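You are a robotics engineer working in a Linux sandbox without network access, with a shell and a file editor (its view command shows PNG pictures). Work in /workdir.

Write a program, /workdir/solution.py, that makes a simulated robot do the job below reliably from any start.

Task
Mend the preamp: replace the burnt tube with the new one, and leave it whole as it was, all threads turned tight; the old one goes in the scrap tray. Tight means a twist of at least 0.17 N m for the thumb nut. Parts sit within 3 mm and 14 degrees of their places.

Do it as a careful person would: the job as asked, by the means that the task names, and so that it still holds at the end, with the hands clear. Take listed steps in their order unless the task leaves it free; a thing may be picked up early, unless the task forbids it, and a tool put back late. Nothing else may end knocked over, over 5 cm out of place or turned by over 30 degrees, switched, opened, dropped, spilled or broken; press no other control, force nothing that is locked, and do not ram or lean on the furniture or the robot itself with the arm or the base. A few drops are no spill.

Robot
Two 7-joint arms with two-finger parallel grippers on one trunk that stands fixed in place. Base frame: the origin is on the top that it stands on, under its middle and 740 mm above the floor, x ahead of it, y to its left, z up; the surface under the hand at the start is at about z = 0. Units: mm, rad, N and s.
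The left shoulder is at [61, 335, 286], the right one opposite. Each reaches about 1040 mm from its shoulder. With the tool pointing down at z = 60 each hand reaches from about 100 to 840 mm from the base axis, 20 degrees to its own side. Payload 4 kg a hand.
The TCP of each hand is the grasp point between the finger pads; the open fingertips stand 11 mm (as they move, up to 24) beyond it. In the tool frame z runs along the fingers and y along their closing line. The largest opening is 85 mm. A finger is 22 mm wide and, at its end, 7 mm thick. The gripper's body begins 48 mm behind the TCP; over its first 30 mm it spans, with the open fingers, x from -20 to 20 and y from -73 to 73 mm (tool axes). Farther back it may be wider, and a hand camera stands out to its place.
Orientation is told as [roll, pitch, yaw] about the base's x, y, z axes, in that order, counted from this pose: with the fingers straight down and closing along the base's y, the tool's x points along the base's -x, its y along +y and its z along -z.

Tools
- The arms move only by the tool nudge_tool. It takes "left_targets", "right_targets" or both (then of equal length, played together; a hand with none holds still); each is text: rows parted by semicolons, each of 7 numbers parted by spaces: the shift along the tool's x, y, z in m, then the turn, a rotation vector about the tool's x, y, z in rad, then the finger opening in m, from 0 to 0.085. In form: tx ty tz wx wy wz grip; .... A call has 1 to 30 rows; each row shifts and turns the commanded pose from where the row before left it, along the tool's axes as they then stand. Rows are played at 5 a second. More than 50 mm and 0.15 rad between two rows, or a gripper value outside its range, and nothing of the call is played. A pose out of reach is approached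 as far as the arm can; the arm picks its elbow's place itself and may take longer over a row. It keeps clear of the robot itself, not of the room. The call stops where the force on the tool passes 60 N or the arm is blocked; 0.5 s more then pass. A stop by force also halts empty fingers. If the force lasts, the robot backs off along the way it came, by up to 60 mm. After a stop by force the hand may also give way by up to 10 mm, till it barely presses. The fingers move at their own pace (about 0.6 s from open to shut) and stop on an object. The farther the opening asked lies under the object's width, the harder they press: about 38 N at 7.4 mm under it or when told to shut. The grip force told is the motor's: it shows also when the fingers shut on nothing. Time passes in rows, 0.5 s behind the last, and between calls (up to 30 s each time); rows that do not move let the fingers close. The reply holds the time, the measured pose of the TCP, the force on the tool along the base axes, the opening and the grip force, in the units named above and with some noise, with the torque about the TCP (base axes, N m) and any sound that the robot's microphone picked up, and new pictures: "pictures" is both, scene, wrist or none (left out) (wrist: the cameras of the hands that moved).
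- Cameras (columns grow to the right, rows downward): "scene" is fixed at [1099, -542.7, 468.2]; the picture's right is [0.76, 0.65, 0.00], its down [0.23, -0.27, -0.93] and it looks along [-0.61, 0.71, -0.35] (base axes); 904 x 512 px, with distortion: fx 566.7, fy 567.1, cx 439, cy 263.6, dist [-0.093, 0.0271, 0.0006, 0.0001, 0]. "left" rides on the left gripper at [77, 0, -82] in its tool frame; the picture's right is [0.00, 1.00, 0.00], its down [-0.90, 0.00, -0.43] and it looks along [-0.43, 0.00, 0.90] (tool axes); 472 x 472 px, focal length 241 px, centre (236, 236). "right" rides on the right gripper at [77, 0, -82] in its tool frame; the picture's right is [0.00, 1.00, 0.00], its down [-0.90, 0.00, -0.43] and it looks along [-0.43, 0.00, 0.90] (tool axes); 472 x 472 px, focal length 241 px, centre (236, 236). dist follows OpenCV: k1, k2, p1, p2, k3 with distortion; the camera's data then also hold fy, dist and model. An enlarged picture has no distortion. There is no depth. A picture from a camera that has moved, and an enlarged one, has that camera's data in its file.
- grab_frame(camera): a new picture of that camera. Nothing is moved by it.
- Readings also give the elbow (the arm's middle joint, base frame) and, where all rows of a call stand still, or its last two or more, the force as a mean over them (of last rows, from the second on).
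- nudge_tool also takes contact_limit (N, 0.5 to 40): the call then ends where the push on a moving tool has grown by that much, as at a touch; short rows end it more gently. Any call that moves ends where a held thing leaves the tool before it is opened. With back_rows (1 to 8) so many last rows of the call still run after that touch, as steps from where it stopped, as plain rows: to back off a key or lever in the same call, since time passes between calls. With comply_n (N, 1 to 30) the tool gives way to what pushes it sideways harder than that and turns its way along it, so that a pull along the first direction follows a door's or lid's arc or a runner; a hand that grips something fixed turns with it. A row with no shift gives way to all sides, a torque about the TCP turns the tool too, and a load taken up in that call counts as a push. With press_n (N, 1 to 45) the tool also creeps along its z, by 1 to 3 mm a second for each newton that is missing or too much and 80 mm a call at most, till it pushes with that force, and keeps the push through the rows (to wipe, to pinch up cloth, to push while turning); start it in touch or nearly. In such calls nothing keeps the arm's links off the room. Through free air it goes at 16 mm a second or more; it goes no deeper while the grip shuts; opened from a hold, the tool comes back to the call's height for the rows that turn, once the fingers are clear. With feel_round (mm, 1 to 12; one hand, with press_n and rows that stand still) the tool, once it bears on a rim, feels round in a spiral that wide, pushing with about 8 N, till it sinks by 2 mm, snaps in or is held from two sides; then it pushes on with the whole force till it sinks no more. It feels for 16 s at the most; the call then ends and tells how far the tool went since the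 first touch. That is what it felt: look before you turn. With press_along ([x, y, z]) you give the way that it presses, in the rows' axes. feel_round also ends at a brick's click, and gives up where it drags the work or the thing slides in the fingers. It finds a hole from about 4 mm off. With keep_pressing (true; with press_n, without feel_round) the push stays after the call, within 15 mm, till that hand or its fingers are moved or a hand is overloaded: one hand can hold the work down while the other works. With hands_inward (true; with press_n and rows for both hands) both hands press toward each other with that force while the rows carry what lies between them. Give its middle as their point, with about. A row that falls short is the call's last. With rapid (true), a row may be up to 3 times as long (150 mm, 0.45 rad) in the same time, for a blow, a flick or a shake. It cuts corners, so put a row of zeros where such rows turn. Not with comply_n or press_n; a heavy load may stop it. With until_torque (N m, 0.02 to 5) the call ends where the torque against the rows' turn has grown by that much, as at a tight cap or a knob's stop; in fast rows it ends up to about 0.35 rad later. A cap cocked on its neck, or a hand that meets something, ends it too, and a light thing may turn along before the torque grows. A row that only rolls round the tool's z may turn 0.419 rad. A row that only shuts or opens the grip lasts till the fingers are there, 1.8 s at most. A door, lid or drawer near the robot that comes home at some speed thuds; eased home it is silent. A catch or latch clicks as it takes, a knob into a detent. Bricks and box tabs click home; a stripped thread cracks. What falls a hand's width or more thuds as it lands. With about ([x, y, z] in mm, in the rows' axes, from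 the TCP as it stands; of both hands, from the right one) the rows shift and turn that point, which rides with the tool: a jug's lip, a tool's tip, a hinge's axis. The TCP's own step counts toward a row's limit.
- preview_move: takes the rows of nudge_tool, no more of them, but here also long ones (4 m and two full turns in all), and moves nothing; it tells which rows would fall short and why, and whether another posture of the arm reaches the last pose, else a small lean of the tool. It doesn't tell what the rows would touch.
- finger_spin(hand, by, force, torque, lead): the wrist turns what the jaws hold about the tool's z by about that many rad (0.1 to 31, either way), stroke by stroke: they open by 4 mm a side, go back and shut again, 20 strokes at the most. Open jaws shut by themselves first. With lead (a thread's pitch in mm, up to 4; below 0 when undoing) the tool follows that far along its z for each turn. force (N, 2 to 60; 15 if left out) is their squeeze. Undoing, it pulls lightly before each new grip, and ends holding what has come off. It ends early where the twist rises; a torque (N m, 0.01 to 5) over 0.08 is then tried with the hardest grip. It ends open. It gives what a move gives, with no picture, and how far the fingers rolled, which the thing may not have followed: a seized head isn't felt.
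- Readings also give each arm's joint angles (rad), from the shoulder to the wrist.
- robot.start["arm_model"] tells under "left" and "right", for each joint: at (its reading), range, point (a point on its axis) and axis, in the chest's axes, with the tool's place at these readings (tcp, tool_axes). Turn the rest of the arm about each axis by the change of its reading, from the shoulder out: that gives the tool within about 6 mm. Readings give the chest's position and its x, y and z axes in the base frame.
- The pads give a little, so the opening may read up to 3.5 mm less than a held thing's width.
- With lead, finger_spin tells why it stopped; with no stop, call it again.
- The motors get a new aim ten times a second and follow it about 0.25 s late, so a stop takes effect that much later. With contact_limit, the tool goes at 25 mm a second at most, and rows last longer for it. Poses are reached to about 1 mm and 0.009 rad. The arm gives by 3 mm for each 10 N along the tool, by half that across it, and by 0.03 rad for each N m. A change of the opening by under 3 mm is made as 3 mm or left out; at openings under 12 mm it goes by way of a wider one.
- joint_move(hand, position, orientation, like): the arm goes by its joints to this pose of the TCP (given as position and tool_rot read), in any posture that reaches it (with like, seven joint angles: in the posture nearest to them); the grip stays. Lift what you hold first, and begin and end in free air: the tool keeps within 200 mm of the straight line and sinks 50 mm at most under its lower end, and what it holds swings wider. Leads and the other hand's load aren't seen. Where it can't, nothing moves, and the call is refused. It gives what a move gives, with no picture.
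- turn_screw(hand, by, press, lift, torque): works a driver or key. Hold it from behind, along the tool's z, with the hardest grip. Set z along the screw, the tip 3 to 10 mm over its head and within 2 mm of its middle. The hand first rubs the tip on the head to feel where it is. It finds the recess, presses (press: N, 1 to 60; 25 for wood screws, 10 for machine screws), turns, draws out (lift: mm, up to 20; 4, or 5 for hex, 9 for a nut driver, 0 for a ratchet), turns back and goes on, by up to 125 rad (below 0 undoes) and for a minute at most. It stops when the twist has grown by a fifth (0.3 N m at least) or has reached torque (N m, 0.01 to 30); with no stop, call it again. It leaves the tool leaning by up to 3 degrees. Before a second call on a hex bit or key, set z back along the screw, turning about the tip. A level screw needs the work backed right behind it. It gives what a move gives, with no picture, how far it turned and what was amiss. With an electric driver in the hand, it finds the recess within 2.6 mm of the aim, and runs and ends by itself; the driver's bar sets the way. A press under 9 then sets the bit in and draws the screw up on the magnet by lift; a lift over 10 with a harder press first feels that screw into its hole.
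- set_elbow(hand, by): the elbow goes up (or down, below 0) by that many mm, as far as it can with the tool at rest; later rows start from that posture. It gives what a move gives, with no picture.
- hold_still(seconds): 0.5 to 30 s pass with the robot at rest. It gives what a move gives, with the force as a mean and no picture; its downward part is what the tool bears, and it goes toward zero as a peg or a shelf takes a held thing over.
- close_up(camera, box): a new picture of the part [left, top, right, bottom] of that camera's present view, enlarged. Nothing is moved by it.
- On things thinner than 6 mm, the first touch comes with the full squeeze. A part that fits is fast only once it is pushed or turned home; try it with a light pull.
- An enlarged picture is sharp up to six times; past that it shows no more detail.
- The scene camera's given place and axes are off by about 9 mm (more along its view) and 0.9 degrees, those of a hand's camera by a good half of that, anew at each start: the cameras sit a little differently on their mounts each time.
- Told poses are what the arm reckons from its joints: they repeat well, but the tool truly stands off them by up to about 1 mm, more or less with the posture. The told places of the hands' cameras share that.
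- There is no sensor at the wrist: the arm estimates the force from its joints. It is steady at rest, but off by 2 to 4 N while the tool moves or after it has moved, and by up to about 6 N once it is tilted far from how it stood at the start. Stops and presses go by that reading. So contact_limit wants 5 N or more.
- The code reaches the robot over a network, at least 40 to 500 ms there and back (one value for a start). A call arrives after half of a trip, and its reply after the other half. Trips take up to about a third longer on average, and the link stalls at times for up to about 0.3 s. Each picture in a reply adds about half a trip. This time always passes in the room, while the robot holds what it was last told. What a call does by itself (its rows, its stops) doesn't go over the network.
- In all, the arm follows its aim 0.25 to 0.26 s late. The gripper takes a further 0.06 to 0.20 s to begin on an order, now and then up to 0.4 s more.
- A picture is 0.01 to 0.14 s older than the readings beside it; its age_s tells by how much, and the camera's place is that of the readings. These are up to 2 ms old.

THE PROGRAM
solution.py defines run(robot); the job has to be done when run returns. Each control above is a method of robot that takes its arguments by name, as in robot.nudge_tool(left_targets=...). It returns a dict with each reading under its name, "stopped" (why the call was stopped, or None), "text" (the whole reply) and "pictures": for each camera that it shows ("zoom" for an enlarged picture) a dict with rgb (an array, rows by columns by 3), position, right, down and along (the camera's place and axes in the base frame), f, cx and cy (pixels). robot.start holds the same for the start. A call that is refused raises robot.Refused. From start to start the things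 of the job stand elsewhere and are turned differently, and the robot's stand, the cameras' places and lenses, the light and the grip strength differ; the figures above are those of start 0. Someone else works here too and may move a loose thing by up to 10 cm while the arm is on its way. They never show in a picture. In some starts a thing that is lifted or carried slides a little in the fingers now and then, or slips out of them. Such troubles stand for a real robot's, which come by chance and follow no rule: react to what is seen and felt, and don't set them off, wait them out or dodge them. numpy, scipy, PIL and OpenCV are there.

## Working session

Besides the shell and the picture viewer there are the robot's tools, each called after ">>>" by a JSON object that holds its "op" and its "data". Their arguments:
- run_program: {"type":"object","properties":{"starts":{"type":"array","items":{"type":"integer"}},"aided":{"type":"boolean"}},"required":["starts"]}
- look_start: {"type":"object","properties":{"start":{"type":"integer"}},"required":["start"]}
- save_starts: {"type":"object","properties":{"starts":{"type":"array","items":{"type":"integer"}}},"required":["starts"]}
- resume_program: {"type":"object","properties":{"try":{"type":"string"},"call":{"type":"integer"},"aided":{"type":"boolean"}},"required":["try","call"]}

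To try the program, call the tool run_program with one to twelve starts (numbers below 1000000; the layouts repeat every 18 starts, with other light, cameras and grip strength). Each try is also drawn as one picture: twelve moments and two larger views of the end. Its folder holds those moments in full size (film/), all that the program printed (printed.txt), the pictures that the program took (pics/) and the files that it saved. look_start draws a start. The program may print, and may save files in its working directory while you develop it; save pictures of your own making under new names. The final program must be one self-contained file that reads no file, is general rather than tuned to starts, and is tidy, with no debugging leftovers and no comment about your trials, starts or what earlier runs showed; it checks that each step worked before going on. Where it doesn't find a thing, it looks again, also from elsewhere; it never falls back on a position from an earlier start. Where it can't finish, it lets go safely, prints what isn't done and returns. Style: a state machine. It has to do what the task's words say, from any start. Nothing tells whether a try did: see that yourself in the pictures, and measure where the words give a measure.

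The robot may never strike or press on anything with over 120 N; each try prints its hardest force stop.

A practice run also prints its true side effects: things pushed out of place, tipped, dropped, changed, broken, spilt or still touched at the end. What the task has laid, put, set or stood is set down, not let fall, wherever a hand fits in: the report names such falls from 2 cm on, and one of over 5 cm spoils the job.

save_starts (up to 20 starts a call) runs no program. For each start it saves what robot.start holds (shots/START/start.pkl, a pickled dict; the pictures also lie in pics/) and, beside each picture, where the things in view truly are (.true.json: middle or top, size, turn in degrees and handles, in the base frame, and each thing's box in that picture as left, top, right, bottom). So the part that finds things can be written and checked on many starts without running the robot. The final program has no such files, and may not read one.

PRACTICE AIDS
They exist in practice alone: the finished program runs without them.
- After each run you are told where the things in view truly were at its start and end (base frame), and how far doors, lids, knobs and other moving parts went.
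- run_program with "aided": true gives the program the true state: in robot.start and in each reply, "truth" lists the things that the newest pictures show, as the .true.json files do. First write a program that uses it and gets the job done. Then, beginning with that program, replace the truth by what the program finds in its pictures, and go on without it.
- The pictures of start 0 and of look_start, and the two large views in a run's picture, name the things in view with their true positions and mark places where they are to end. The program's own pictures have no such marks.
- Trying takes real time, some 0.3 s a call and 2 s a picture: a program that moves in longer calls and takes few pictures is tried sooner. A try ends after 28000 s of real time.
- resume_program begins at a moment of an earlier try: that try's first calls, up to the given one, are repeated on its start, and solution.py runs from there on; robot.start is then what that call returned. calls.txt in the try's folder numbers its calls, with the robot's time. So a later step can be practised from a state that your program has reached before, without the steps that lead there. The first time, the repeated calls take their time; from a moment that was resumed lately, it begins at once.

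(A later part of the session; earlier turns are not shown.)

```bash
cd /workdir/dev; cat job.py
```

```text
# ---------------------------------------------------------------- the job

SWING, NUT_GRIP, NUT_HOLD, NUT_SINK = 0.6, 12.0, 9.5, 5.5
PATIENCE, MOST_STEPS, PROOF_TWIST = 4, 120, 0.34
SEATED = DECK + FLANGE + NUT_HEIGHT
STROKE_RISE = 2 * SWING / (2 * math.pi)


class Job(Bench):
    """The state machine: each state is one checked step, and next_state reads what is still to do."""

    def __init__(self, robot):
        super().__init__(robot)
        self.surveyed, self.first_sight, self.burnt_side, self.second_goes = False, True, None, 3

    def next_state(self):
        if not self.surveyed:
            return self.survey,
        if "pop" in self.rig.listen():
            for tube in (self.new, self.good):
                tube.status = "unseated" if tube.status == "plugged" else tube.status
        inside = self.old.status == "plugged" or self.new.status != "plugged" or self.good.status != "plugged"
        if self.preamp.status == "lost":
            return self.refind_preamp,
        for arm in self.arms:
            if arm.load and arm.regrasp:
                return self.put_away, arm
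            if arm.load and arm.target:
                return self.set_down, arm
            if arm.load in self.nuts:
                return (self.park_nut if inside or self.cage.status != "fitted" else self.start_nut), arm
            if arm.load is self.cage:
                return (self.park_cage if inside else self.fit_cage), arm
            if arm.load is self.old:
                return self.scrap_old_tube, arm
            if arm.load is self.new:
                return self.plug_new_tube, arm
        for thing, state in zip([self.cage, self.new, self.old] + self.nuts,
                                [self.refind_cage] + [self.refind_tube] * 2 + [self.refind_nut] * 2):
            if thing.status == "lost":
                return state, thing
        for tube in (self.old, self.new):
            if tube.status == "loose":
                return self.fetch_tube, tube
        for nut in self.nuts:
            if nut.status == "loose":
                return self.fetch_nut, nut
        if inside:
            for nut in self.nuts:
                if nut.status in ("tight", "threaded"):
                    return self.unscrew_nut, nut
            if self.cage.status != "parked":
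                return self.take_cage,
            if self.old.status == "plugged":
                return self.pull_old_tube,
            if self.new.status == "standing":
                return self.take_new_tube,
            return self.press_tube, self.new if self.new.status == "unseated" else self.good
        if self.cage.status != "fitted":
            return self.take_cage,
        for nut in self.nuts:
            if nut.status != "tight":
                return (self.screw_nut if nut.status == "threaded" else self.take_nut), nut
        return None

    def run(self):
        setbacks = collections.Counter()
        for _ in range(MOST_STEPS):
            step = self.next_state()
            if step is None or setbacks[step] > PATIENCE:
                break
            if not self.attempt(*step):
                setbacks[step] += 1
                for arm in self.arms:
                    arm.regrasp = True
        for arm in sorted(self.arms, key=lambda arm: not arm.load):
            if arm.load and not self.attempt(self.put_away, arm) and arm.load:
                self.attempt(self.let_go, arm)
            self.attempt(self.fly, arm, arm.home) or self.attempt(arm.unwind)
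        self.report()

    def report(self):
        wanted = {self.old: "scrapped", self.new: "plugged", self.good: "plugged", self.cage: "fitted",
                  self.nuts[0]: "tight", self.nuts[1]: "tight"}
        left = [f"the {thing.name} is {thing.status}, not {status}" for thing, status in wanted.items()
                if thing.status != status]
        print("Not done: " + "; ".join(left) + "." if left else "The preamp is mended.")

    # Getting to know the bench

    def survey(self):
        views = [arm.view(arm.lens) for arm in self.arms]
        for arm in self.arms:
            arm.unwind()
        self.station = None
        for arm in self.arms + [None]:
            frame, score = search(views, self.preamp.pattern(0), vec(500, 0, 0), 350, 10, self.preamp.turns)[0]
            if score > 0.4 and self.first_sight or arm is None:
                break
            self.travel(arm, Frame((470, 120 * arm.sign, 400), hand_down(-0.6 * arm.sign)), WIDE_OPEN)
            views.append(arm.look())
        self.first_sight = False
        self.mount_on(frame)
        self.station = frame
        views = [view for arm in self.arms[::-1] for view in self.calibrate(arm)]
        self.station = self.preamp.frame
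        for thing, side in ((self.block, -1), (self.tray, 1)):
            near = self.station(0, 205 * side, 20)
            around = near + circle(0.7 * thing.size, 0.0, 12)
            views.sort(key=lambda view: np.linalg.norm(view.eye - near) - 900 * view.shows(around, self.boxes()).mean())
            if not any(self.recognise(thing, view, near, 110) for view in views):
                self.find(thing, near)
        self.surveyed = True

    def mount_on(self, frame):
        """Places the preamp with its cage and nuts."""
        self.preamp.frame, self.cage.frame = frame, frame.lifted(DECK)
        for nut in self.nuts:
            nut.frame = frame.moved((0, nut.side * STUD_SPAN, SEATED))

    def calibrate(self, arm):
        """Finds how a hand's camera sits on its mount, from three looks at the preamp."""
        start, views = self.preamp.frame, []
        for roll, distance in ((1.1, 220), (0, 150), (-1.1, 150)):
            self.hover(arm, start(-20, 60 * arm.sign, 70), distance, roll * arm.sign)
            views.append(arm.look())

        def outline(values, view):
            view.place(values[:6])
            self.mount_on(start.moved((*values[6:8], 0), (0, 0, values[8])))
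            return Edges.joined(*(thing.edges(view, thing.frame).behind(view, self.boxes(thing))
                                  for thing in [self.preamp, self.cage] + self.nuts))

        values, share = np.zeros(9), 0.0
        for shift in near_by(ORIGIN, 14.0) + near_by(ORIGIN, 26.0, 0.5) + near_by(ORIGIN, 7.0):
            found = fit(views, outline, np.r_[np.zeros(6), values[6:] + shift.p],
                        (5, 5, 8, 0.007, 0.007, 0.007, 12, 12, 0.07), (18, 14, 10, 10, 7, 7, 4, 4, 2.5, 1.5, 1, 1))
            values, share = max((values, share), found, key=lambda entry: entry[1])
            if share > 0.85:
                break
        for view in views:
            outline(values, view)
        if share < 0.68:
            raise Trouble("the preamp's outline does not fit")
        arm.mount, around = values[:6], self.preamp.frame.out(border((-150, -155), (95, 155), BOARD_TOP, 15.0))
        board = np.vstack([view.colours(around)[view.shows(around, self.boxes())] for view in views])
        gain = BOARD_COLOUR / np.median(board, axis=0)
        arm.gain[:] = gain / np.prod(gain) ** (1 / 3)
        return views

    def refind_preamp(self):
        """Looks for the preamp from above, with a free hand, when a close look has missed it."""
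        middle = self.preamp.frame(-30, 0, DECK)
        arm = min(self.arms, key=lambda arm: (arm.load is not None, np.linalg.norm(middle - arm.shoulder)))
        self.hover(arm, middle, 260)
        view = arm.look()
        guess, _ = search([view], self.preamp.pattern(0), middle, 160, 8, self.preamp.turns)[0]
        frame, share = self.locate(self.preamp, [view], guess, (10, 10, 0, 0, 0, 0.06), (16, 12, 8, 5, 3, 1.5, 1))
        if share < 0.45:
            raise Trouble("the preamp is not to be seen")
        self.shift_preamp(frame)
        self.preamp.status = None

    # Getting rid of a load

    def put_away(self, arm):
        """Sets the load down on a safe place, from where it can be taken anew."""
        thing = arm.load
        if thing in (self.new, self.old):
            holder = self.round_about(self.block.frame) if thing is self.new else []
            arm.target = self.room_for(arm, self.tube_beds(thing, arm.aim.p)) or self.room_for(arm, holder)
        if arm.target:
            self.set_down(arm)
        elif thing in self.nuts:
            self.park_nut(arm)
        elif thing is self.cage:
            self.park_cage(arm)
        else:
            raise Trouble(f"there is no place to put the {thing.name}")

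    def let_go(self, arm):
        """Lowers the load until it bears on something, and opens the hand there."""
        arm.feel(20 - arm.aim.p[2], step=4.0)
        arm.release(arm.load.gap(arm.hold.inverse()), "loose")
        self.rise(arm, 50)

    # Things that lie about

    @staticmethod
    def round_about(frame):
        return [frame.moved((0, 0, 0), (0, 0, angle)) for angle in np.radians(np.arange(0, 360, 20))]

    def free_spots(self, thing, near):
        """Places on the board with room all round them for a thing, the nearest to a point first."""
        spots = [self.station(u, v, BOARD_TOP) for u, v in
                 ((110, -190), (-95, -195), (115, -90), (115, 20), (115, 130), (125, 200), (-115, 190))]
        free = [spot for spot in spots if min(box.distance(spot) for box in self.boxes(thing)) > thing.size / 2 + 28]
        return sorted(free or spots, key=lambda spot: np.linalg.norm(spot - near))

    def tube_goals(self, tube):
        return self.round_about(self.block.frame) if tube is self.new else self.tray_beds()

    def tube_beds(self, tube, near):
        """Ways for a tube to lie on the board so that one grasp takes it on to the holder or the tray."""
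        beds = [lying(*(spot + BASE_RADIUS * UP), self.station.yaw + k * SQUARE)
                for spot in self.free_spots(tube, near) for k in range(4)]
        return self.handy_beds(tube, [1.3, 1.05], self.tube_goals(tube), beds)

    def fetch_tube(self, tube):
        """Picks up a lying tube for the holder or the tray, or failing that to lay it more handily."""
        view = self.find(tube, tube.middle(tube.frame) if tube.frame else self.block.frame.p)
        flat = [SQUARE, 1.3, 1.85, 1.05]
        slants = [1.3, 1.05, SQUARE] if tube is self.new else flat
        plan = self.plan_carry(tube, tube.grasps(slants), [tube.frame], self.tube_goals(tube))
        if plan is None:
            beds = self.tube_beds(tube, tube.frame.p)
            plan = (self.plan_carry(tube, tube.grasps(flat), [tube.frame], beds)
                    or self.plan_carry(tube, tube.end_grasps(), [tube.frame], beds))
        elif tube is self.old:
            plan = (*plan[:3], None)
        self.pick_up(tube, plan, view)

    def plan_nut(self, nut):
        """How to stand a stray nut upright, or turn it a quarter nearer to that, or at least get it into the open."""
        sources, slants = self.round_about(nut.frame), [0.0, 0.95, 0.6]
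        spots = [spot for spot in self.free_spots(nut, nut.frame.p) if self.nut_grasp(nut, spot + NUT_HEIGHT * UP)]
        upright, sideways, inverted = ([nut.tipped(spot, tilt, yaw) for spot in spots[:2]
                                        for yaw in np.radians(np.arange(0, 360, 30))] for tilt in (0, SQUARE, math.pi))
        return (self.plan_carry(nut, nut.grasps(slants), sources, upright)
                or self.plan_carry(nut, nut.grasps([2.2, 2.55, SQUARE, 1.2, 1.9]), sources,
                                   self.handy_beds(nut, slants[1:], upright, sideways))
                or self.plan_carry(nut, nut.tight_grasps(), sources, (upright + sideways + inverted)[::2]))

    def fetch_nut(self, nut):
        view = self.find(nut, nut.middle(nut.frame))
        self.pick_up(nut, self.plan_nut(nut), view)

    def pick_up(self, thing, plan, first_view):
        if plan is None:
            raise Trouble(f"the fingers find no room round the {thing.name}")
        arm, grasp, source, target = plan
        above, wide = (source @ grasp).lifted(40), thing.gap(grasp, 20)
        self.travel(arm, above, wide if arm.room(above, wide, self.obstacles(thing)) > 0 else thing.gap(grasp))
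        view = arm.look(thing.middle(source), thing.size + 5)
        frame, share = self.locate(thing, [view], source, thing.spread, thing.reaches)
        if share < 0.42 or np.linalg.norm(thing.middle(frame) - thing.middle(source)) > 7:
            raise Trouble(f"the {thing.name} is no longer where it was seen")
        both, share = self.locate(thing, [first_view, view], frame, (4, 4, 4, 0.1, 0.1, 0), thing.reaches[2:])
        thing.frame, arm.grip = both if share > 0.42 else frame, thing.gap(grasp)
        self.descend(arm, thing.frame @ grasp)
        arm.seize(thing, target)
        self.rise(arm, 16)

    def set_down(self, arm):
        """Sets a nut down, stands a tube in the holder or lays it on the board."""
        thing, target = arm.load, arm.target
        places = near_by(target, 5.0, arm.carrying(target).yaw)
        self.travel(arm, arm.carrying(target).lifted(42))
        if thing in self.nuts:
            self.see_load(arm, arm.look(thing.middle(arm.tool @ arm.hold), 35))
            self.lower(arm, places, 8, 6.0, 0.8)
            arm.release(thing.gap(arm.hold.inverse(), 14), "lost")
        elif target.R[2, 2] > 0.5:
            self.check_hold(arm)
            self.lower(arm, places, 18, 6.0, 0.8)
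            arm.release(thing.gap(arm.hold.inverse(), 14), "standing")
            thing.frame = target
        else:
            self.lower(arm, places, 42, 20.0, 1.5, 20.0)  # The firm touch levels a tube that hangs askew.
            arm.release(thing.gap(arm.hold.inverse(), 14), "loose")
        self.rise(arm, 70)

    def check_hold(self, arm):
        """Refuses a tube that has slid: seen end on, its new slant cannot be told well enough to stand it up."""
        tube, taken = arm.load, arm.hold
        share = self.see_load(arm, arm.look(tube.middle(arm.tool @ taken), tube.size + 10))
        moved = np.linalg.norm(tube.points(arm.hold) - tube.points(taken), axis=1).max()
        if (share < 0.68 or moved > 7) and not arm.regrasp and self.second_goes:
            arm.hold, self.second_goes = taken, self.second_goes - 1
            raise Trouble(f"the {tube.name} has slid in the fingers")
        if not self.room_for(arm, [arm.target]):
            raise Trouble(f"the arm has no room to stand the {tube.name} up")

    def refind_tube(self, tube):
        """Finds out whether a tube that has left the fingers stands in its socket or elsewhere, or lies."""
        near, socket = tube.middle(tube.frame), self.preamp.socket(self.burnt_side or 0)
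        self.clear_hands()
        if tube.frame.R[2, 2] > 0.7:
            on_pins = level(*near[:2], self.floor(near) + SPIGOT, 0)
            seats = [seat for seat in (self.block.frame, socket) if np.hypot(*(seat.p - near)[:2]) < 40]
            guesses = [guess for seat in seats + [on_pins] for guess in near_by(seat, 6.0) + near_by(seat, 11.0, 0.5)]
< truncated lines 294-393 >
...pose.lifted(4), NUT_GAP, boxes, nut.points(arm.hold) - 3 * UP)
                options.append((min(margin, 15) - 2 * rank - away, pose))
        pose = max(options, key=lambda option: option[0])[1]
        self.travel(arm, pose.lifted(20))
        self.see_load(arm, arm.look(nut.middle(arm.tool @ arm.hold), 35))
        place = level(*pose.lifted(-NUT_HOLD).p, (arm.aim @ arm.hold).yaw)
        self.lower(arm, [place], 8, 6.0, 1.0)
        arm.release(NUT_GAP, "parked")
        nut.frame = level(*nut.frame.p[:2], place.p[2], 0)
        self.rise(arm, 30)

    def refind_nut(self, nut):
        """Finds out whether a nut that has left the fingers sits on its stud, stands upright or lies astray."""
        self.clear_hands()
        self.find(nut, nut.frame.p)
        top, tilt = nut.frame.p, math.acos(min(nut.frame.R[2, 2], 1))
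        standing = self.floor(top) + NUT_HEIGHT
        if tilt < 0.2 and np.hypot(*(self.preamp.stud(nut.side).p - top)[:2]) < 3 and top[2] > SEATED:
            nut.frame, nut.status = level(*top, 0), "threaded"
        elif tilt < 0.14 and abs(top[2] - standing) < 4:
            nut.frame, nut.status = level(*top[:2], standing, 0), "parked"
        else:
            nut.status = "loose"

    def take_nut(self, nut):
        arm, pose = self.nut_arm(nut), self.nut_grasp(nut, nut.frame.p)
        try:
            if pose is None:
                raise Trouble(f"the {nut.name} cannot be taken from above where it is")
            self.travel(arm, pose.lifted(25), NUT_GAP + 8)
            frame, share = self.best_fit(nut, arm.look(nut.frame.p, 30), near_by(nut.frame, 3.5), (2, 2, 0, 0, 0, 0))
            if share < 0.65:
                raise Trouble(f"the {nut.name} is no longer as it was seen")
            nut.frame, arm.grip = level(*frame.p, pose.yaw), NUT_GAP
            self.descend(arm, Frame(nut.frame.p + NUT_HOLD * UP, pose.R))
        except Trouble:
            nut.status = "loose"
            raise
        arm.seize(nut)
        self.rise(arm, 10)

    def start_nut(self, arm):
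        nut, stud = arm.load, Stud("stud")
        self.travel(arm, self.nut_pose(nut, STUD_TOP + NUT_HEIGHT + 30))
        self.see_preamp(arm.look(), (8, 5, 3, 1.5))
        guess = self.preamp.stud(nut.side)
        view = arm.look(guess.p + 18 * UP, 42)
        self.see_load(arm, view)
        tip, share = self.locate(stud, [view], guess, (1.5, 1.5, 0, 0, 0, 0), (2, 1.2, 0.7, 0.4))
        if share > 0.5:
            self.shift_preamp(Frame(self.preamp.frame.p + tip.p - guess.p, self.preamp.frame.R))
        place = level(*self.preamp.stud(nut.side).p[:2], SEATED + 6, (arm.aim @ arm.hold).yaw)
        self.lower(arm, near_by(place, 1.4, place.yaw), 11, 2.5)
        arm.release(NUT_GAP, "threaded")

    def tighten(self, arm, nut):
        """Pulls a seated nut up with the fingertips right down on the flange, where they bear best.

        Tells whether the wrist's twist has twice risen to well over what counts as tight.
        """
        proofs, start = 0, self.nut_pose(nut, SEATED, SWING)
        for _ in range(5):
            arm.play(arm.roll(start) + arm.line(start.lifted(-NUT_SINK)) + arm.rest(2))
            reply = self.rig.call("finger_spin", hand=arm.side, by=0.4, force=30, torque=PROOF_TWIST, lead=1.0)
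            arm.aim = arm.tool
            proofs += "torque asked for" in (reply["stopped"] or "")
            if proofs == 2:
                return True
        return False

    def screw_nut(self, nut):
        arm, height = self.reach_nut(nut, nut.frame.p[2], 1.5)
        for _ in range(8):
            count = int(np.clip(math.ceil((height - SEATED) / STROKE_RISE) + 8, 6, 18))
            height = self.check_nut(arm, nut, self.strokes(arm, nut, height, -1, count))
            if height < SEATED + 1.2 and self.tighten(arm, nut):
                nut.status = "tight"
                self.rise(arm, 35)
                return
        raise Trouble(f"the {nut.name} does not get tight")

    # The cage

    def cage_spots(self):
        """Parking places in front of the preamp from which an upright hand can lift the cage again."""
        spots = [self.station.moved((u, v, BOARD_TOP)) for v in (0, -50, 50, -100, 100) for u in (112, 130)]
        return [spot for spot in spots if any(arm.ease((spot @ grasp).lifted(140)) > 5 for arm, grasp
                                              in itertools.product(self.arms, self.cage.top_grasps()))] or spots

    def plan_cage(self, arms, grasps):
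        """The best margin, arm, grasp and parking place for carrying the cage between the preamp and the board."""
        cage, boxes, plans = self.cage, self.obstacles(self.cage), []
        seat, parked = self.preamp.frame.lifted(DECK), cage.status == "parked"
        for arm, grasp in itertools.product(arms, grasps):
            points = None if parked else grasp.into(cage.points(ORIGIN) + 10 * UP)
            for rank, spot in enumerate([cage.frame] if parked else self.cage_spots()):
                margin = min(self.margin(arm, spot @ grasp, CAGE_GAP, boxes, points, 140),
                             20 + 0.3 * arm.ease(seat @ grasp, (seat @ grasp).lifted(90)))
                plans.append((margin - 0.3 * rank, arm, grasp, spot))
        return max(plans, key=lambda plan: plan[0])

    def cage_grasp(self):
        """An arm and its grasp on the cage's top, leaning no more than the reach asks."""
        plans = []
        for lean in (0.0, 0.3, 0.55, 0.8):
            plans.append(self.plan_cage(self.arms, self.cage.top_grasps(lean)))
            if plans[-1][0] >= 0:
                break
        return max(plans, key=lambda plan: plan[0])[1:3]

    def refind_cage(self, cage):
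        """Finds out whether the cage sits on its studs, is perched on their tips, or stands somewhere else."""
        self.clear_hands()
        seat = self.preamp.frame.lifted(DECK)
        if np.hypot(*(cage.frame.p - seat.p)[:2]) < 60:
            view = self.look_at(seat(0, 0, CAGE_HEIGHT / 2), 170)
            perches = [seat.moved((0, 0, rise), (tilt, 0, yaw)) for yaw in (0, 0.06, -0.06)
                       for rise, tilt in ((0, 0), (8.5, 0.09), (8.5, -0.09), (17, 0))]
            guesses = [guess for perch in perches for guess in near_by(perch, 5.0)]
            frame, share = self.best_fit(cage, view, guesses, (3, 3, 4, 0.04, 0.04, 0.04))
            if share > 0.7:
                seated = np.linalg.norm(cage.points(frame) - cage.points(seat), axis=1).max() < 5
                cage.frame, cage.status = (seat, "fitted") if seated else (frame, "perched")
                return
        self.find(cage, cage.frame.p)
        cage.status = "parked"

    def take_cage(self):
        cage = self.cage
        if abs(wrap(cage.frame.yaw - self.preamp.frame.yaw)) > math.pi / 2:
            cage.frame = cage.frame.moved((0, 0, 0), (0, 0, math.pi))
        arm, grasp = self.cage_grasp()
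        self.travel(arm, (cage.frame @ grasp).lifted(54), CAGE_GAP)
        view = arm.look()
        frame, share = self.locate(cage, [view], cage.frame, cage.spread, cage.reaches)
        if share < cage.least_share:
            cage.status = "lost"
            raise Trouble("the cage is no longer where it was seen")
        cage.frame, status = frame, cage.status
        self.descend(arm, frame @ grasp)
        arm.seize(cage)
        arm.regrasp = grasp.R[2, 2] > -0.99  # From a leaning hand the cage hides the preamp.
        if status != "parked":
            for tube, side in ((self.old, 1), (self.good, -1)):
                tube.frame = tube.frame or self.preamp.socket(side)
            if arm.feel(24.0, limit=15.0, step=3.0):
                arm.move(frame @ grasp, step=5.0)
                arm.release(CAGE_GAP, status)
                self.rise(arm, 40)
                raise Trouble("the cage is caught")
        self.rise(arm, 20 if status == "parked" else 40)
        self.see_load(arm, arm.look())

    def park_cage(self, arm):
        spot = self.plan_cage([arm], [arm.hold.inverse()])[3]
        self.travel(arm, arm.carrying(spot).lifted(25))
        self.see_load(arm, arm.look())
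        self.lower(arm, [spot], 8, 5.0, 1.5)
        arm.release(CAGE_GAP, "parked")
        self.rise(arm, 50)

    def fit_cage(self, arm):
        self.travel(arm, arm.carrying(self.preamp.frame.lifted(152)))
        for height in (100, STUD_TOP + 5):
            view = arm.look()
            self.see_load(arm, view)
            self.cage.frame = view.tool @ arm.hold
            try:
                self.see_preamp(view)
            finally:
                self.cage.frame = None
            arm.move(arm.carrying(self.preamp.frame.lifted((arm.aim @ arm.hold).p[2])))
            arm.move(arm.carrying(self.preamp.frame.lifted(height)), step=8.0)
        seat = self.preamp.frame.lifted(DECK)
        twisted = [seat.moved((0, 0, 0), (0, 0, yaw)) for yaw in (0.016, -0.016)]
        self.lower(arm, near_by(seat, 1.5, seat.yaw + math.pi / 2) + twisted, 21, 3.0)
        arm.release(CAGE_GAP, "fitted")
        self.rise(arm, 50)

    # The tubes

    def tell_tubes_apart(self):
        """The burnt tube is the one whose mirrored dome has turned white."""
        view = self.look_at(self.preamp.frame(0, 0, 120), 110)
        self.see_preamp(view)
        cap = np.vstack([circle(radius, GLASS_HEIGHT + math.sqrt(GLASS_RADIUS ** 2 - radius ** 2), 12) for radius in (3, 6, 9)])
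        pale = {side: np.median(view.colours(self.preamp.socket(side).out(cap)).min(axis=1)) for side in (-1, 1)}
        self.burnt_side = max(pale, key=pale.get)
        self.old.frame, self.good.frame = (self.preamp.socket(side * self.burnt_side) for side in (1, -1))

    def tray_beds(self):
        tray = self.tray.frame
        return [lying(*tray(0, 0, BASE_RADIUS), tray.yaw + angle) for angle in (0, math.pi)]

    def pull_old_tube(self):
        tube = self.old
        if not self.burnt_side:
            self.tell_tubes_apart()
        plan = self.plan_carry(tube, tube.grasps([0.87, 1.05, 0.7]), self.round_about(tube.frame), self.tray_beds())
        if plan is None:
            raise Trouble("no grasp leads from the burnt tube to the tray")
        arm, grasp, source, _ = plan
        self.travel(arm, (source @ grasp).lifted(45), TUBE_GAP)
        frame, share = self.locate(tube, [arm.look(tube.middle(source), 65)], source, (2, 2, 1, 0, 0, 0), tube.reaches)
        if share < 0.3:
            raise Trouble("the burnt tube is not where it was seen")
        tube.frame = frame
        self.descend(arm, frame @ grasp)
        arm.seize(tube)
        try:
            arm.move(arm.aim.lifted(22), step=3.0)
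        finally:
            self.rig.sounds = self.rig.listen()[1:]

    def scrap_old_tube(self, arm):
        tube, tray, boxes = self.old, self.tray, self.obstacles()

        def bed():
            return max(self.tray_beds(), key=lambda bed: self.margin(arm, arm.carrying(bed), TUBE_GAP, boxes))

        self.travel(arm, arm.carrying(bed()).lifted(60))
        frame, share = self.locate(tray, [arm.look()], tray.frame, tray.spread, (10, 8) + tray.reaches)
        if share > 0.7:
            tray.frame = frame
        else:
            self.find(tray, tray.frame.p)
            boxes = self.obstacles()
            self.travel(arm, arm.carrying(bed()).lifted(60))
        self.see_load(arm, arm.look(tube.middle(arm.tool @ arm.hold), 60))
        self.lower(arm, near_by(bed(), 10.0, bed().yaw)[:5], 42, 12.0, 1.5)
        arm.release(TUBE_GAP, "lost")
        self.refind_tube(tube)

    def take_new_tube(self):
        tube = self.new
        arm, views = self.nearest_arm(tube.frame.p), []
        frame, spread = level(*tube.frame.p, 0), (3, 3, 0.5, 0.02, 0.02, 0)
        for roll in (0, 2.0, -2.0, -2.7, 2.7, 1.0, -1.0):
            self.hover(arm, tube.middle(frame), 85, roll, 30)
            views.append(arm.look(tube.middle(frame), 50))
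            frame, share = self.best_fit(tube, views[-1], near_by(frame, 5.0), spread)
            if share < tube.least_share:
                tube.status = "lost"
                raise Trouble("the new tube does not stand where it was left")
            frame, _ = self.locate(tube, views, frame, spread, tube.reaches[2:])
            keyed = tube.keyed(views[-1], frame)
            tube.frame = keyed or frame
            if keyed:
                break
        else:
            raise Trouble("the new tube's key stripe is not seen")
        socket, boxes = self.preamp.socket(self.burnt_side), self.obstacles(tube)
        grasps = [Frame((0, 0, TUBE_HEIGHT - 5), hand_down(angle)) for angle in (0.5, -0.5, 0, 0.9, -0.9)]
        arm, grasp = max(itertools.product(self.arms, grasps), key=lambda plan: min(
            self.margin(plan[0], tube.frame @ plan[1], TUBE_GAP, boxes, lift=100),
            self.margin(plan[0], socket @ plan[1], TUBE_GAP, boxes, lift=100)))
        self.travel(arm, (tube.frame @ grasp).lifted(40), TUBE_GAP + 6)
        view = arm.look(tube.middle(tube.frame), 50)
        tube.frame, share = self.locate(tube, [view], tube.frame, (2, 2, 0.5, 0.01, 0.01, 0), tube.reaches)
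        if share < tube.least_share:
            tube.status = "lost"
            raise Trouble("the new tube is no longer where it was seen")
        self.descend(arm, tube.frame @ grasp)
        arm.seize(tube)
        self.rise(arm, 22)

    def plug_new_tube(self, arm):
        tube = self.new
        self.travel(arm, arm.carrying(self.preamp.socket(self.burnt_side)).lifted(34))
        self.see_preamp(arm.look())
        view = arm.look(tube.middle(arm.tool @ arm.hold), 50)
        self.see_load(arm, view)
        keyed = tube.keyed(view, view.tool @ arm.hold)
        if keyed:
            arm.hold = view.tool.inverse() @ keyed
        socket = self.preamp.socket(self.burnt_side)
        self.lower(arm, near_by(socket, 2.5, arm.aim.yaw)[:3], 16, 3.5)
        arm.feel(-24.0, limit=27.0)
        arm.release(TUBE_GAP - 2, "plugged" if "snap" in self.rig.sounds else "unseated")
        tube.frame = socket
        self.rise(arm, 45)

    def press_tube(self, tube):
        """Pushes a tube that is in its socket home with the shut fingertips."""
        middle = self.preamp.frame(0, 0, 120)
        self.see_preamp(self.look_at(middle, 110))
        arm = self.nearest_arm(middle)
        tube.frame = self.preamp.socket(self.burnt_side if tube is self.new else -self.burnt_side)
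        pose = Frame(tube.frame(0, 0, TUBE_HEIGHT + finger_length(0)), hand_down(bearing(middle - arm.shoulder)))
        self.travel(arm, pose.lifted(18), 0.0)
        arm.settle(pose.lifted(14))
        arm.feel(-20.0)
        inside = abs(arm.tool.p[2] - pose.p[2]) < 4
        if inside:
            arm.feel(-24.0, limit=25.0)
        self.rise(arm, 30)
        if not inside:
            tube.status = "lost" if tube is self.new else tube.status
            raise Trouble(f"the {tube.name} does not sit in its socket")
        tube.status = "plugged"


def run(robot):
    Job(robot).run()
```

```bash
cd /workdir/dev; sed -n 285,400p job.py
```

```text
    def refind_tube(self, tube):
        """Finds out whether a tube that has left the fingers stands in its socket or elsewhere, or lies."""
        near, socket = tube.middle(tube.frame), self.preamp.socket(self.burnt_side or 0)
        self.clear_hands()
        if tube.frame.R[2, 2] > 0.7:
            on_pins = level(*near[:2], self.floor(near) + SPIGOT, 0)
            seats = [seat for seat in (self.block.frame, socket) if np.hypot(*(seat.p - near)[:2]) < 40]
            guesses = [guess for seat in seats + [on_pins] for guess in near_by(seat, 6.0) + near_by(seat, 11.0, 0.5)]
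            arm = self.nearest_arm(near)
            self.hover(arm, tube.middle(guesses[0]), 95, aside=30)
            frame, share = self.best_fit(tube, arm.look(tube.middle(guesses[0]), 70), guesses, (3, 3, 3, 0.05, 0.05, 0))
            if share > 0.62:
                in_socket = np.hypot(*(frame.p - socket.p)[:2]) < 4
                tube.frame = frame
                tube.status = "plugged" if tube is self.old else "unseated" if in_socket else "standing"
                return
        tube.status = "missing" if tube is self.old else "lost"
        self.find(tube, near)
        in_tray = (abs(self.tray.frame.into(tube.middle(tube.frame))) < (55, 40, 25)).all()
        tube.status = "scrapped" if in_tray and tube is self.old else "loose"

    def clear_hands(self):
        """Draws a hand that has lost its load straight up out of the way."""
        for arm in self.arms:
            if arm.aim.p[2] < 260:
                self.rise(arm, 45)

    # Thumb nuts

    def nut_pose(self, nut, height, roll=0.0):
        """The tool over a stud with its camera away from the cage, to grip a nut whose top is this high."""
        stud = self.preamp.stud(nut.side)
        return Frame(at_height(stud.p, height + NUT_GRIP), hand_down(stud.yaw + nut.side * math.pi / 2 + roll))

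    def nut_arm(self, nut):
        poses = [self.nut_pose(nut, height, roll) for height in (SEATED, SEATED + 45) for roll in (-SWING, 0, SWING)]
        return max(self.arms, key=lambda arm: arm.ease(*poses))

    def reach_nut(self, nut, height, doubt):
        """Brings the open fingers round a nut on its stud; gives the arm and the nut's height."""
        arm = self.nut_arm(nut)
        self.travel(arm, self.nut_pose(nut, height + 22), NUT_GAP + 4)
        self.see_preamp(arm.look(), (8, 5, 3, 1.5))
        height = self.see_nut_on_stud(arm, nut, height, doubt)
        arm.grip = NUT_GAP
        self.descend(arm, self.nut_pose(nut, height))
        return arm, height

    def strokes(self, arm, nut, height, way, count):
        """Turns a nut off (way 1) or on (-1) by short strokes that keep clear of the cage; ends gripping it."""
        for first in range(0, count, 3):
            rows = []
            for _ in range(min(3, count - first)):
                rows += arm.rest(1, NUT_GAP) + arm.roll(self.nut_pose(nut, height, -way * SWING))
                rows += arm.rest(1) + arm.rest(1, 0.0)
                height = max(height + way * STROKE_RISE, SEATED)
                rows += arm.roll(self.nut_pose(nut, height, way * SWING)) + arm.rest(1)
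            if arm.play(rows) or abs(arm.opening - nut.width) > 2:
                arm.set_grip(NUT_GAP)
                self.rise(arm, 25)
                raise Trouble(f"the {nut.name} could not be turned")
        return height

    def check_nut(self, arm, nut, height):
        """Lets go of a nut on its stud and measures its height."""
        arm.set_grip(NUT_GAP)
        arm.play(arm.roll(self.nut_pose(nut, height)) + arm.rest(2))
        return self.see_nut_on_stud(arm, nut, height, 1.5)

    def unscrew_nut(self, nut):
        arm, height = self.reach_nut(nut, nut.frame.p[2], 0.3 if nut.status == "tight" else 1.5)
        nut.status = "threaded"
        for _ in range(14):
            count = int(np.clip(math.ceil((SEATED + 5.8 - height) / STROKE_RISE), 3, 12))
            height = self.check_nut(arm, nut, self.strokes(arm, nut, height, 1, count))
            if height > SEATED + 4.5:
                pose = self.nut_pose(nut, height + NUT_HOLD - NUT_GRIP)
                arm.settle(pose, 0.6)
                arm.seize(nut)
                low = arm.tool.p[2]
                arm.play(arm.line(arm.aim.lifted(3.5)) + arm.rest(2))
                if arm.tool.p[2] - low > 2.2 and not arm.feel(12.0, limit=9.0, step=3.0):
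                    return
                arm.move(pose)
                arm.release(NUT_GAP, "threaded")
        raise Trouble(f"the {nut.name} does not come off")

    def nut_grasps(self, top):
        return [Frame(top + NUT_HOLD * UP, hand_down(self.preamp.frame.yaw + angle))
                for angle in np.radians(np.arange(0, 360, 30))]

    def nut_grasp(self, nut, top):
        """The best grasp on an upright nut by the arm that works its stud; None if there is no room for one."""
        arm, boxes, yaw = self.nut_arm(nut), self.obstacles(nut), self.nut_pose(nut, SEATED).yaw
        margins = {pose: self.margin(arm, pose.lifted(4), NUT_GAP, boxes) for pose in self.nut_grasps(top)}
        return max((pose for pose in margins if margins[pose] >= 0), default=None,
                   key=lambda pose: min(margins[pose], 15) - abs(wrap(pose.yaw - yaw)))

    def park_nut(self, arm):
        nut = arm.load
        boxes = self.obstacles()
        spots = [(35, 110), (-38, 105), (35, 85), (90, 160), (-100, 160)]
        options = []
        for rank, (u, v) in enumerate(spots):
            spot = self.preamp.frame(u, v * nut.side, 0)
            for pose in self.nut_grasps(at_height(spot, self.floor(spot) + NUT_HEIGHT)):
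                away = abs(wrap(pose.yaw - arm.aim.yaw))
                margin = self.margin(arm, pose.lifted(4), NUT_GAP, boxes, nut.points(arm.hold) - 3 * UP)
                options.append((min(margin, 15) - 2 * rank - away, pose))
        pose = max(options, key=lambda option: option[0])[1]
        self.travel(arm, pose.lifted(20))
        self.see_load(arm, arm.look(nut.middle(arm.tool @ arm.hold), 35))
        place = level(*pose.lifted(-NUT_HOLD).p, (arm.aim @ arm.hold).yaw)
        self.lower(arm, [place], 8, 6.0, 1.0)
        arm.release(NUT_GAP, "parked")
```

```bash
cd /workdir/dev; cat bench.py
```

```text
# ---------------------------------------------------------------- looking, planning and carrying

class Bench:
    """What is known of the things on the bench, and the means to find and move them."""

    def __init__(self, robot):
        self.rig = Rig(robot)
        self.arms = self.rig.arms
        self.preamp, self.block, self.tray = Preamp("preamp"), Block("tube holder"), Tray("scrap tray")
        self.cage = Cage("cage", "fitted")
        self.nuts = [Nut("right thumb nut", "tight", -1), Nut("left thumb nut", "tight", 1)]
        self.new, self.good = Tube("new tube", "loose"), Tube("good tube", "plugged")
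        self.old = BurntTube("burnt tube", "plugged")
        self.things = [self.preamp, self.block, self.tray, self.cage, self.new, self.good, self.old] + self.nuts
        self.station = None

    # Obstacles

    def boxes(self, *ignored):
        return [box for thing in self.things if thing.frame and thing.status != "lost" and thing not in ignored
                for box in thing.boxes(thing.frame)]

    def furniture(self, sunk=0.0):
        """The table, the work board and the leaflet that leans behind it."""
        table = Box(ORIGIN, (-2000, -2000, -100), (2000, 2000, -sunk))
        if self.station is None:
            return [table, Box(ORIGIN, (-2000, -2000, 0), (2000, 2000, 270))]
        return [table, Box(self.station, (-165, -260, -50), (175, 280, BOARD_TOP - sunk)),
                Box(self.station.moved((-205, 10, 0), (0, -0.5, 0)), (-60, -215, -30), (0, 215, 305))]

    def obstacles(self, *ignored):
        studs = [Stud.boxes(self.preamp.stud(side))[0] for side in (-1, 1) if self.preamp.frame]
        return self.furniture(2.5) + self.boxes(*ignored) + studs

    def floor(self, point):
        """The height of what a small thing would lie on at this place."""
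        boxes = self.furniture()[:2] + [thing.boxes(thing.frame)[0] for thing in (self.preamp, self.tray) if thing.frame]
        tops = [box.frame(0, 0, box.high[2])[2] for box in boxes]
        return max(top for box, top in zip(boxes, tops) if box.distance(at_height(point, top - 1)) < 0)

    # Moving about

    def margin(self, arm, pose, opening, boxes, extra=None, lift=40.0):
        """How comfortable a working pose is; below zero it cannot be taken."""
        ease = arm.ease(pose, pose.lifted(lift))
        if ease < 0:
            return ease - 50
        room = arm.room(pose, opening, boxes, extra)
        return 4 * min(room, 4.5) + (0.3 * min(ease, 50) if room > 0 else 0)

    def travel(self, arm, goal, grip=None):
        """Takes a hand up, across and down to a pose, as low as is safe, with the other hand at home."""
        for other in self.arms:
            if other is not arm and np.linalg.norm(other.aim.p - other.home.p) > 10:
                self.fly(other, other.home)
        self.fly(arm, goal, grip)

    def fly(self, arm, goal, grip=None):
        if arm.contorted() and not arm.load:
            arm.unwind()
        grip = arm.grip if grip is None else grip
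        opening = arm.opening if arm.load else grip
        extra = np.vstack([arm.load.points(arm.hold) + slide * UP for slide in (0, 10)]) if arm.load else None
        boxes, routes = self.obstacles(), []
        for height in np.arange(min(arm.aim.p[2], goal.p[2]), 440, 12.0):
            up, over = arm.raised(arm.aim, height), arm.raised(goal, height)
            poses = [up] + arm.path(up, over, 20.0)
            room = min(arm.room(pose, opening, boxes, extra) for pose in poses)
            routes.append((min(room, arm.ease(*poses, passing=True) + 15), -height, up, over))
            if routes[-1][0] > (16 if arm.load else 6):
                break
        margin, _, up, over = max(routes, key=lambda route: route[:2])
        if margin < 0:
            raise Trouble(f"there is no free way for the {arm.side} hand")
        if grip != arm.grip and up is not arm.aim:
            arm.move(up)
        arm.grip = grip
        arm.move(up, over, goal)

    def nearest_arm(self, point):
        """The arm at work if it reaches a place well, else the one that reaches it better."""
        def merit(arm):
            above = Frame(point + 130 * UP, hand_down(bearing(point - arm.shoulder)))
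            return arm.ease(above) + 60 * (np.linalg.norm(arm.aim.p - arm.home.p) > 10)
        return max(self.arms, key=merit)

    def hover(self, arm, point, distance, roll=0.0, aside=0.0):
        """Brings the open hand's camera over a place."""
        boxes = self.obstacles()
        for extra in np.arange(0, 300, 15.0):
            pose = arm.vantage(point, distance + extra, roll).moved((aside, 0, 0))
            if arm.room(pose, WIDE_OPEN, boxes) > 10:
                break
        if arm.ease(pose) < 0:
            raise Trouble(f"the {arm.side} hand cannot look there")
        self.travel(arm, pose, WIDE_OPEN)

    # Looking

    def locate(self, thing, views, guess, spread, reaches, about=None):
        """Fits a thing's outline near a guess; spread allows shifts and turns along the axes of about."""
        about = about or guess
        local, spread, others = about.inverse() @ guess, np.array(spread, float), self.boxes(thing)
        free = np.eye(6)[spread > 0]

        def place(values):
            return about.moved(*(values @ free).reshape(2, 3)) @ local

        values, share = fit(views, lambda values, view: thing.edges(view, place(values)).behind(view, others),
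                            np.zeros(len(free)), spread[spread > 0], reaches)
        return place(values), share

    def best_fit(self, thing, view, guesses, spread, about=None):
        """Fits from the first guess, which is the likeliest, and unless that is good from the best of the others."""
        others = self.boxes(thing)

        def merit(frame, reach=thing.reaches[-1]):
            return support(view, thing.edges(view, frame).behind(view, others), reach) / view.scale(frame.p)

        fits = [self.locate(thing, [view], guesses[0], spread, thing.reaches, about)]
        if fits[0][1] < thing.good_share:
            for guess in sorted(guesses[1:], key=lambda guess: -merit(guess, 3.0))[:thing.tries]:
                fits.append(self.locate(thing, [view], guess, spread, thing.reaches, about))
                if fits[-1][1] > 0.94:
                    break
        merits = [merit(frame) for frame, _ in fits]
        merits[0] += 0.15 * abs(merits[0])
        return fits[int(np.argmax(merits))]

    def candidates(self, thing, view, near, radius, count):
        """Free places near a point where a picture shows something like the thing at rest, best first."""
        found, others = [], self.boxes(thing)
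        pitch = thing.grain * np.clip(radius / 100, 1 / 3, 1)
        for floor in thing.floors:
            for spot, score in search([view], thing.pattern(floor), near, radius, pitch, thing.turns,
                                      others + self.furniture()[2:], 6):
                frame = thing.resting(spot, self.floor)
                inside = thing.middle(frame) + 0.6 * (thing.points(frame, 6.0) - thing.middle(frame))
                free = thing is self.tray or all(box.distance(inside).min() > -1 for box in others)
                on_table = -200 < self.station.into(spot.p)[0] < 215
                if score > thing.least_score and abs(self.floor(spot.p) - floor) < 20 and free and on_table:
                    found.append((score, frame))
        return [frame for _, frame in sorted(found, key=lambda entry: -entry[0])][:count]

    def recognise(self, thing, view, near, radius=25.0):
        """Fixes a thing's place if this close picture shows it near a point."""
        for guess in self.candidates(thing, view, near, radius, 1):
            frame, share = self.best_fit(thing, view, thing.variants(guess), thing.spread)
            if share > thing.least_share:
                thing.frame = frame
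                return True
        return False

    def attempt(self, action, *arguments):
        """Tells whether an action worked."""
        try:
            action(*arguments)
            return True
        except Trouble as trouble:
            print(f"{action.__name__}: {trouble}")
            return False

    def look_at(self, point, distance):
        """A picture of a place from above."""
        arm = self.nearest_arm(point)
        self.hover(arm, point, distance)
        return arm.look()

    def look_down(self, point, distance, roll=0.0):
        """Brings a camera over a place; gives its arm, or None if neither gets there."""
        for arm in sorted(self.arms, key=lambda arm: arm is not self.nearest_arm(point)):
            if not arm.load and self.attempt(self.hover, arm, point, distance, roll):
                return arm
        return None

    def find(self, thing, near):
        """Looks for a thing round a place and then all over the bench; gives the close picture of it."""
        before, thing.frame = thing.frame, None
        spots = [(0, -200), (0, 200), (110, 0), (0, -420), (0, 420), (-130, -150), (-130, 150), (170, -300), (170, 300)]
        spots = sorted((self.station(u, v, 20) for u, v in spots), key=lambda spot: np.linalg.norm(spot - near))
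        try:
            for index, spot in enumerate([at_height(near, 20)] + spots):
                arm = self.look_down(spot, thing.survey_height, (0.0, 0.9, -0.9)[index % 3])
                for guess in self.candidates(thing, arm.look(), spot, 240, 2) if arm else []:
                    middle = thing.middle(guess)
                    arm = self.look_down(middle, 1.8 * thing.size)
                    view = arm and arm.look(middle, thing.size + 15)
                    if view and self.recognise(thing, view, middle):
                        return view
            raise Trouble(f"the {thing.name} is nowhere to be seen")
        finally:
            thing.frame = thing.frame or before

    def see_preamp(self, view, reaches=(8, 5, 3, 1.5, 1, 0.7)):
        """Follows the preamp, which creeps under the work, with all that is mounted on it."""
        before = self.preamp.frame
        frame, share = self.locate(self.preamp, [view], before, (3, 3, 0, 0, 0, 0.02), reaches)
        if share < 0.45:
            self.preamp.status = "lost"
            raise Trouble("the preamp is not where it was")
        self.shift_preamp(frame)

    def shift_preamp(self, frame):
        shift = frame @ self.preamp.frame.inverse()
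        for thing in self.things[3:]:
            if thing.frame and self.floor(thing.frame.p) == DECK:
                thing.frame = shift @ thing.frame
        self.preamp.frame = frame

    def see_load(self, arm, view):
        """Measures how the held thing sits in the fingers, as it may have slid; gives the share that fits."""
        thing = arm.load
        slides = [(0, 0, 0), *itertools.product(range(-15, 16, 5), range(-4, 21, 4), thing.tilts)]
        guesses = [view.tool.moved((x, 0, z), (0, tilt, 0)) @ arm.hold for x, z, tilt in slides]
        frame, share = self.best_fit(thing, view, guesses, thing.play, view.tool)
        if share > thing.least_share:
            arm.hold = view.tool.inverse() @ frame
        return share

    def see_nut_on_stud(self, arm, nut, height, doubt):
        """Measures a nut together with the chassis and the cage under it; gives its top's height."""
        start = self.preamp.frame.moved((0, nut.side * STUD_SPAN, 0))
        view = arm.look(start(0, nut.side * 8, 72), 52)

        def places(values):
            stud = start.moved((*values[:2], 0), (0, 0, values[2]))
            preamp = stud.moved((0, -nut.side * STUD_SPAN, 0))
            return preamp, preamp.moved((*values[3:5], DECK)), stud.lifted(values[5])

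        def outline(values, view):
            preamp, cage, top = places(values)
            return Edges.joined(self.preamp.edges(view, preamp).behind(view, self.cage.boxes(cage) + nut.boxes(top)),
                                self.cage.edges(view, cage).behind(view, nut.boxes(top)), nut.edges(view, top))

        values, _ = fit([view], outline, [0, 0, 0, 0, 0, height], [3, 3, 0.015, 0.5, 0.5, doubt],
                        (6, 4, 2.5, 1.5, 1, 0.6, 0.4))
        preamp, cage, top = places(values)
        if self.locate(nut, [view], top, (0.2, 0.2, 0, 0, 0, 0), (0.5,))[1] < nut.least_share:
            raise Trouble(f"the {nut.name} is not seen on its stud")
        self.shift_preamp(preamp)
        self.cage.frame, nut.frame = cage, top
        return values[5]

    # Carrying

    def descend(self, arm, pose, slack=3.0):
        """Lowers the open hand round a thing, feeling its way."""
        arm.settle(pose.lifted(arm.aim.p[2] - pose.p[2]), 0.5)
        arm.feel(pose.p[2] - arm.aim.p[2], limit=9.0, step=4.0)
        if arm.tool.p[2] > pose.p[2] + slack:
            arm.move(pose.lifted(45))
            raise Trouble("something is in the way of the fingers")

    def lower(self, arm, places, clearance, slack, tolerance=0.4, limit=7.0):
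        """Feels the load down at one place after another, until it bears no higher than the slack allows."""
        for place in places:
            pose = arm.carrying(place)
            arm.settle(pose.lifted(clearance), tolerance)
            stopped = arm.feel(pose.p[2] - 6 - arm.aim.p[2], limit)
            if arm.tool.p[2] < pose.p[2] + slack:
                return
            if "blocked" in stopped:
                break
            self.rise(arm, 4)
        self.rise(arm, 25)
        raise Trouble(f"the {arm.load.name} does not go down into its place")

    def rise(self, arm, height):
        arm.move(arm.raised(arm.aim, arm.aim.p[2] + height), step=12.0)

    def best_place(self, arm, grasp, thing, frames, boxes):
        """Of these frames of a thing, the one where a grasp is most comfortable, after its margin."""
        margins = [self.margin(arm, (frame @ grasp).lifted(1), thing.gap(grasp), boxes) for frame in frames]
        return max(margins), frames[int(np.argmax(margins))]

    def room_for(self, arm, frames):
        """The best of these frames for the load as it now sits in the fingers; None if the arm fits at none."""
        boxes, raised = self.obstacles(), [frame.lifted(4) for frame in frames]
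        margin, frame = self.best_place(arm, arm.hold.inverse(), arm.load, raised, boxes) if frames else (-1, None)
        return frame.lifted(-4) if margin >= 0 else None

    def plan_carry(self, thing, grasps, sources, targets):
        """The best arm, grasp, first frame and last frame to take a thing from one place to another."""
        boxes, plans = self.obstacles(thing), []
        for arm, (drawback, grasp) in itertools.product(self.arms, grasps if targets else []):
            first, source = self.best_place(arm, grasp, thing, sources, boxes)
            last, target = self.best_place(arm, grasp, thing, targets, boxes) if first >= 0 else (first, None)
            if last >= 0:
                plans.append((min(first, last) + 0.1 * (first + last) - drawback, arm, grasp, source, target))
        return max(plans, key=lambda plan: plan[0])[1:] if plans else None

    def handy_beds(self, thing, slants, targets, beds):
        """Those places to lay a thing from which one grasp takes it on to a target."""
        boxes = self.obstacles(thing)
        ways = [(arm, grasp) for arm, (_, grasp) in itertools.product(self.arms, thing.grasps(slants))
                if self.best_place(arm, grasp, thing, targets, boxes)[0] > 15]
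        return [bed for bed in beds if any(self.best_place(*way, thing, [bed], boxes)[0] > 15 for way in ways)]
```

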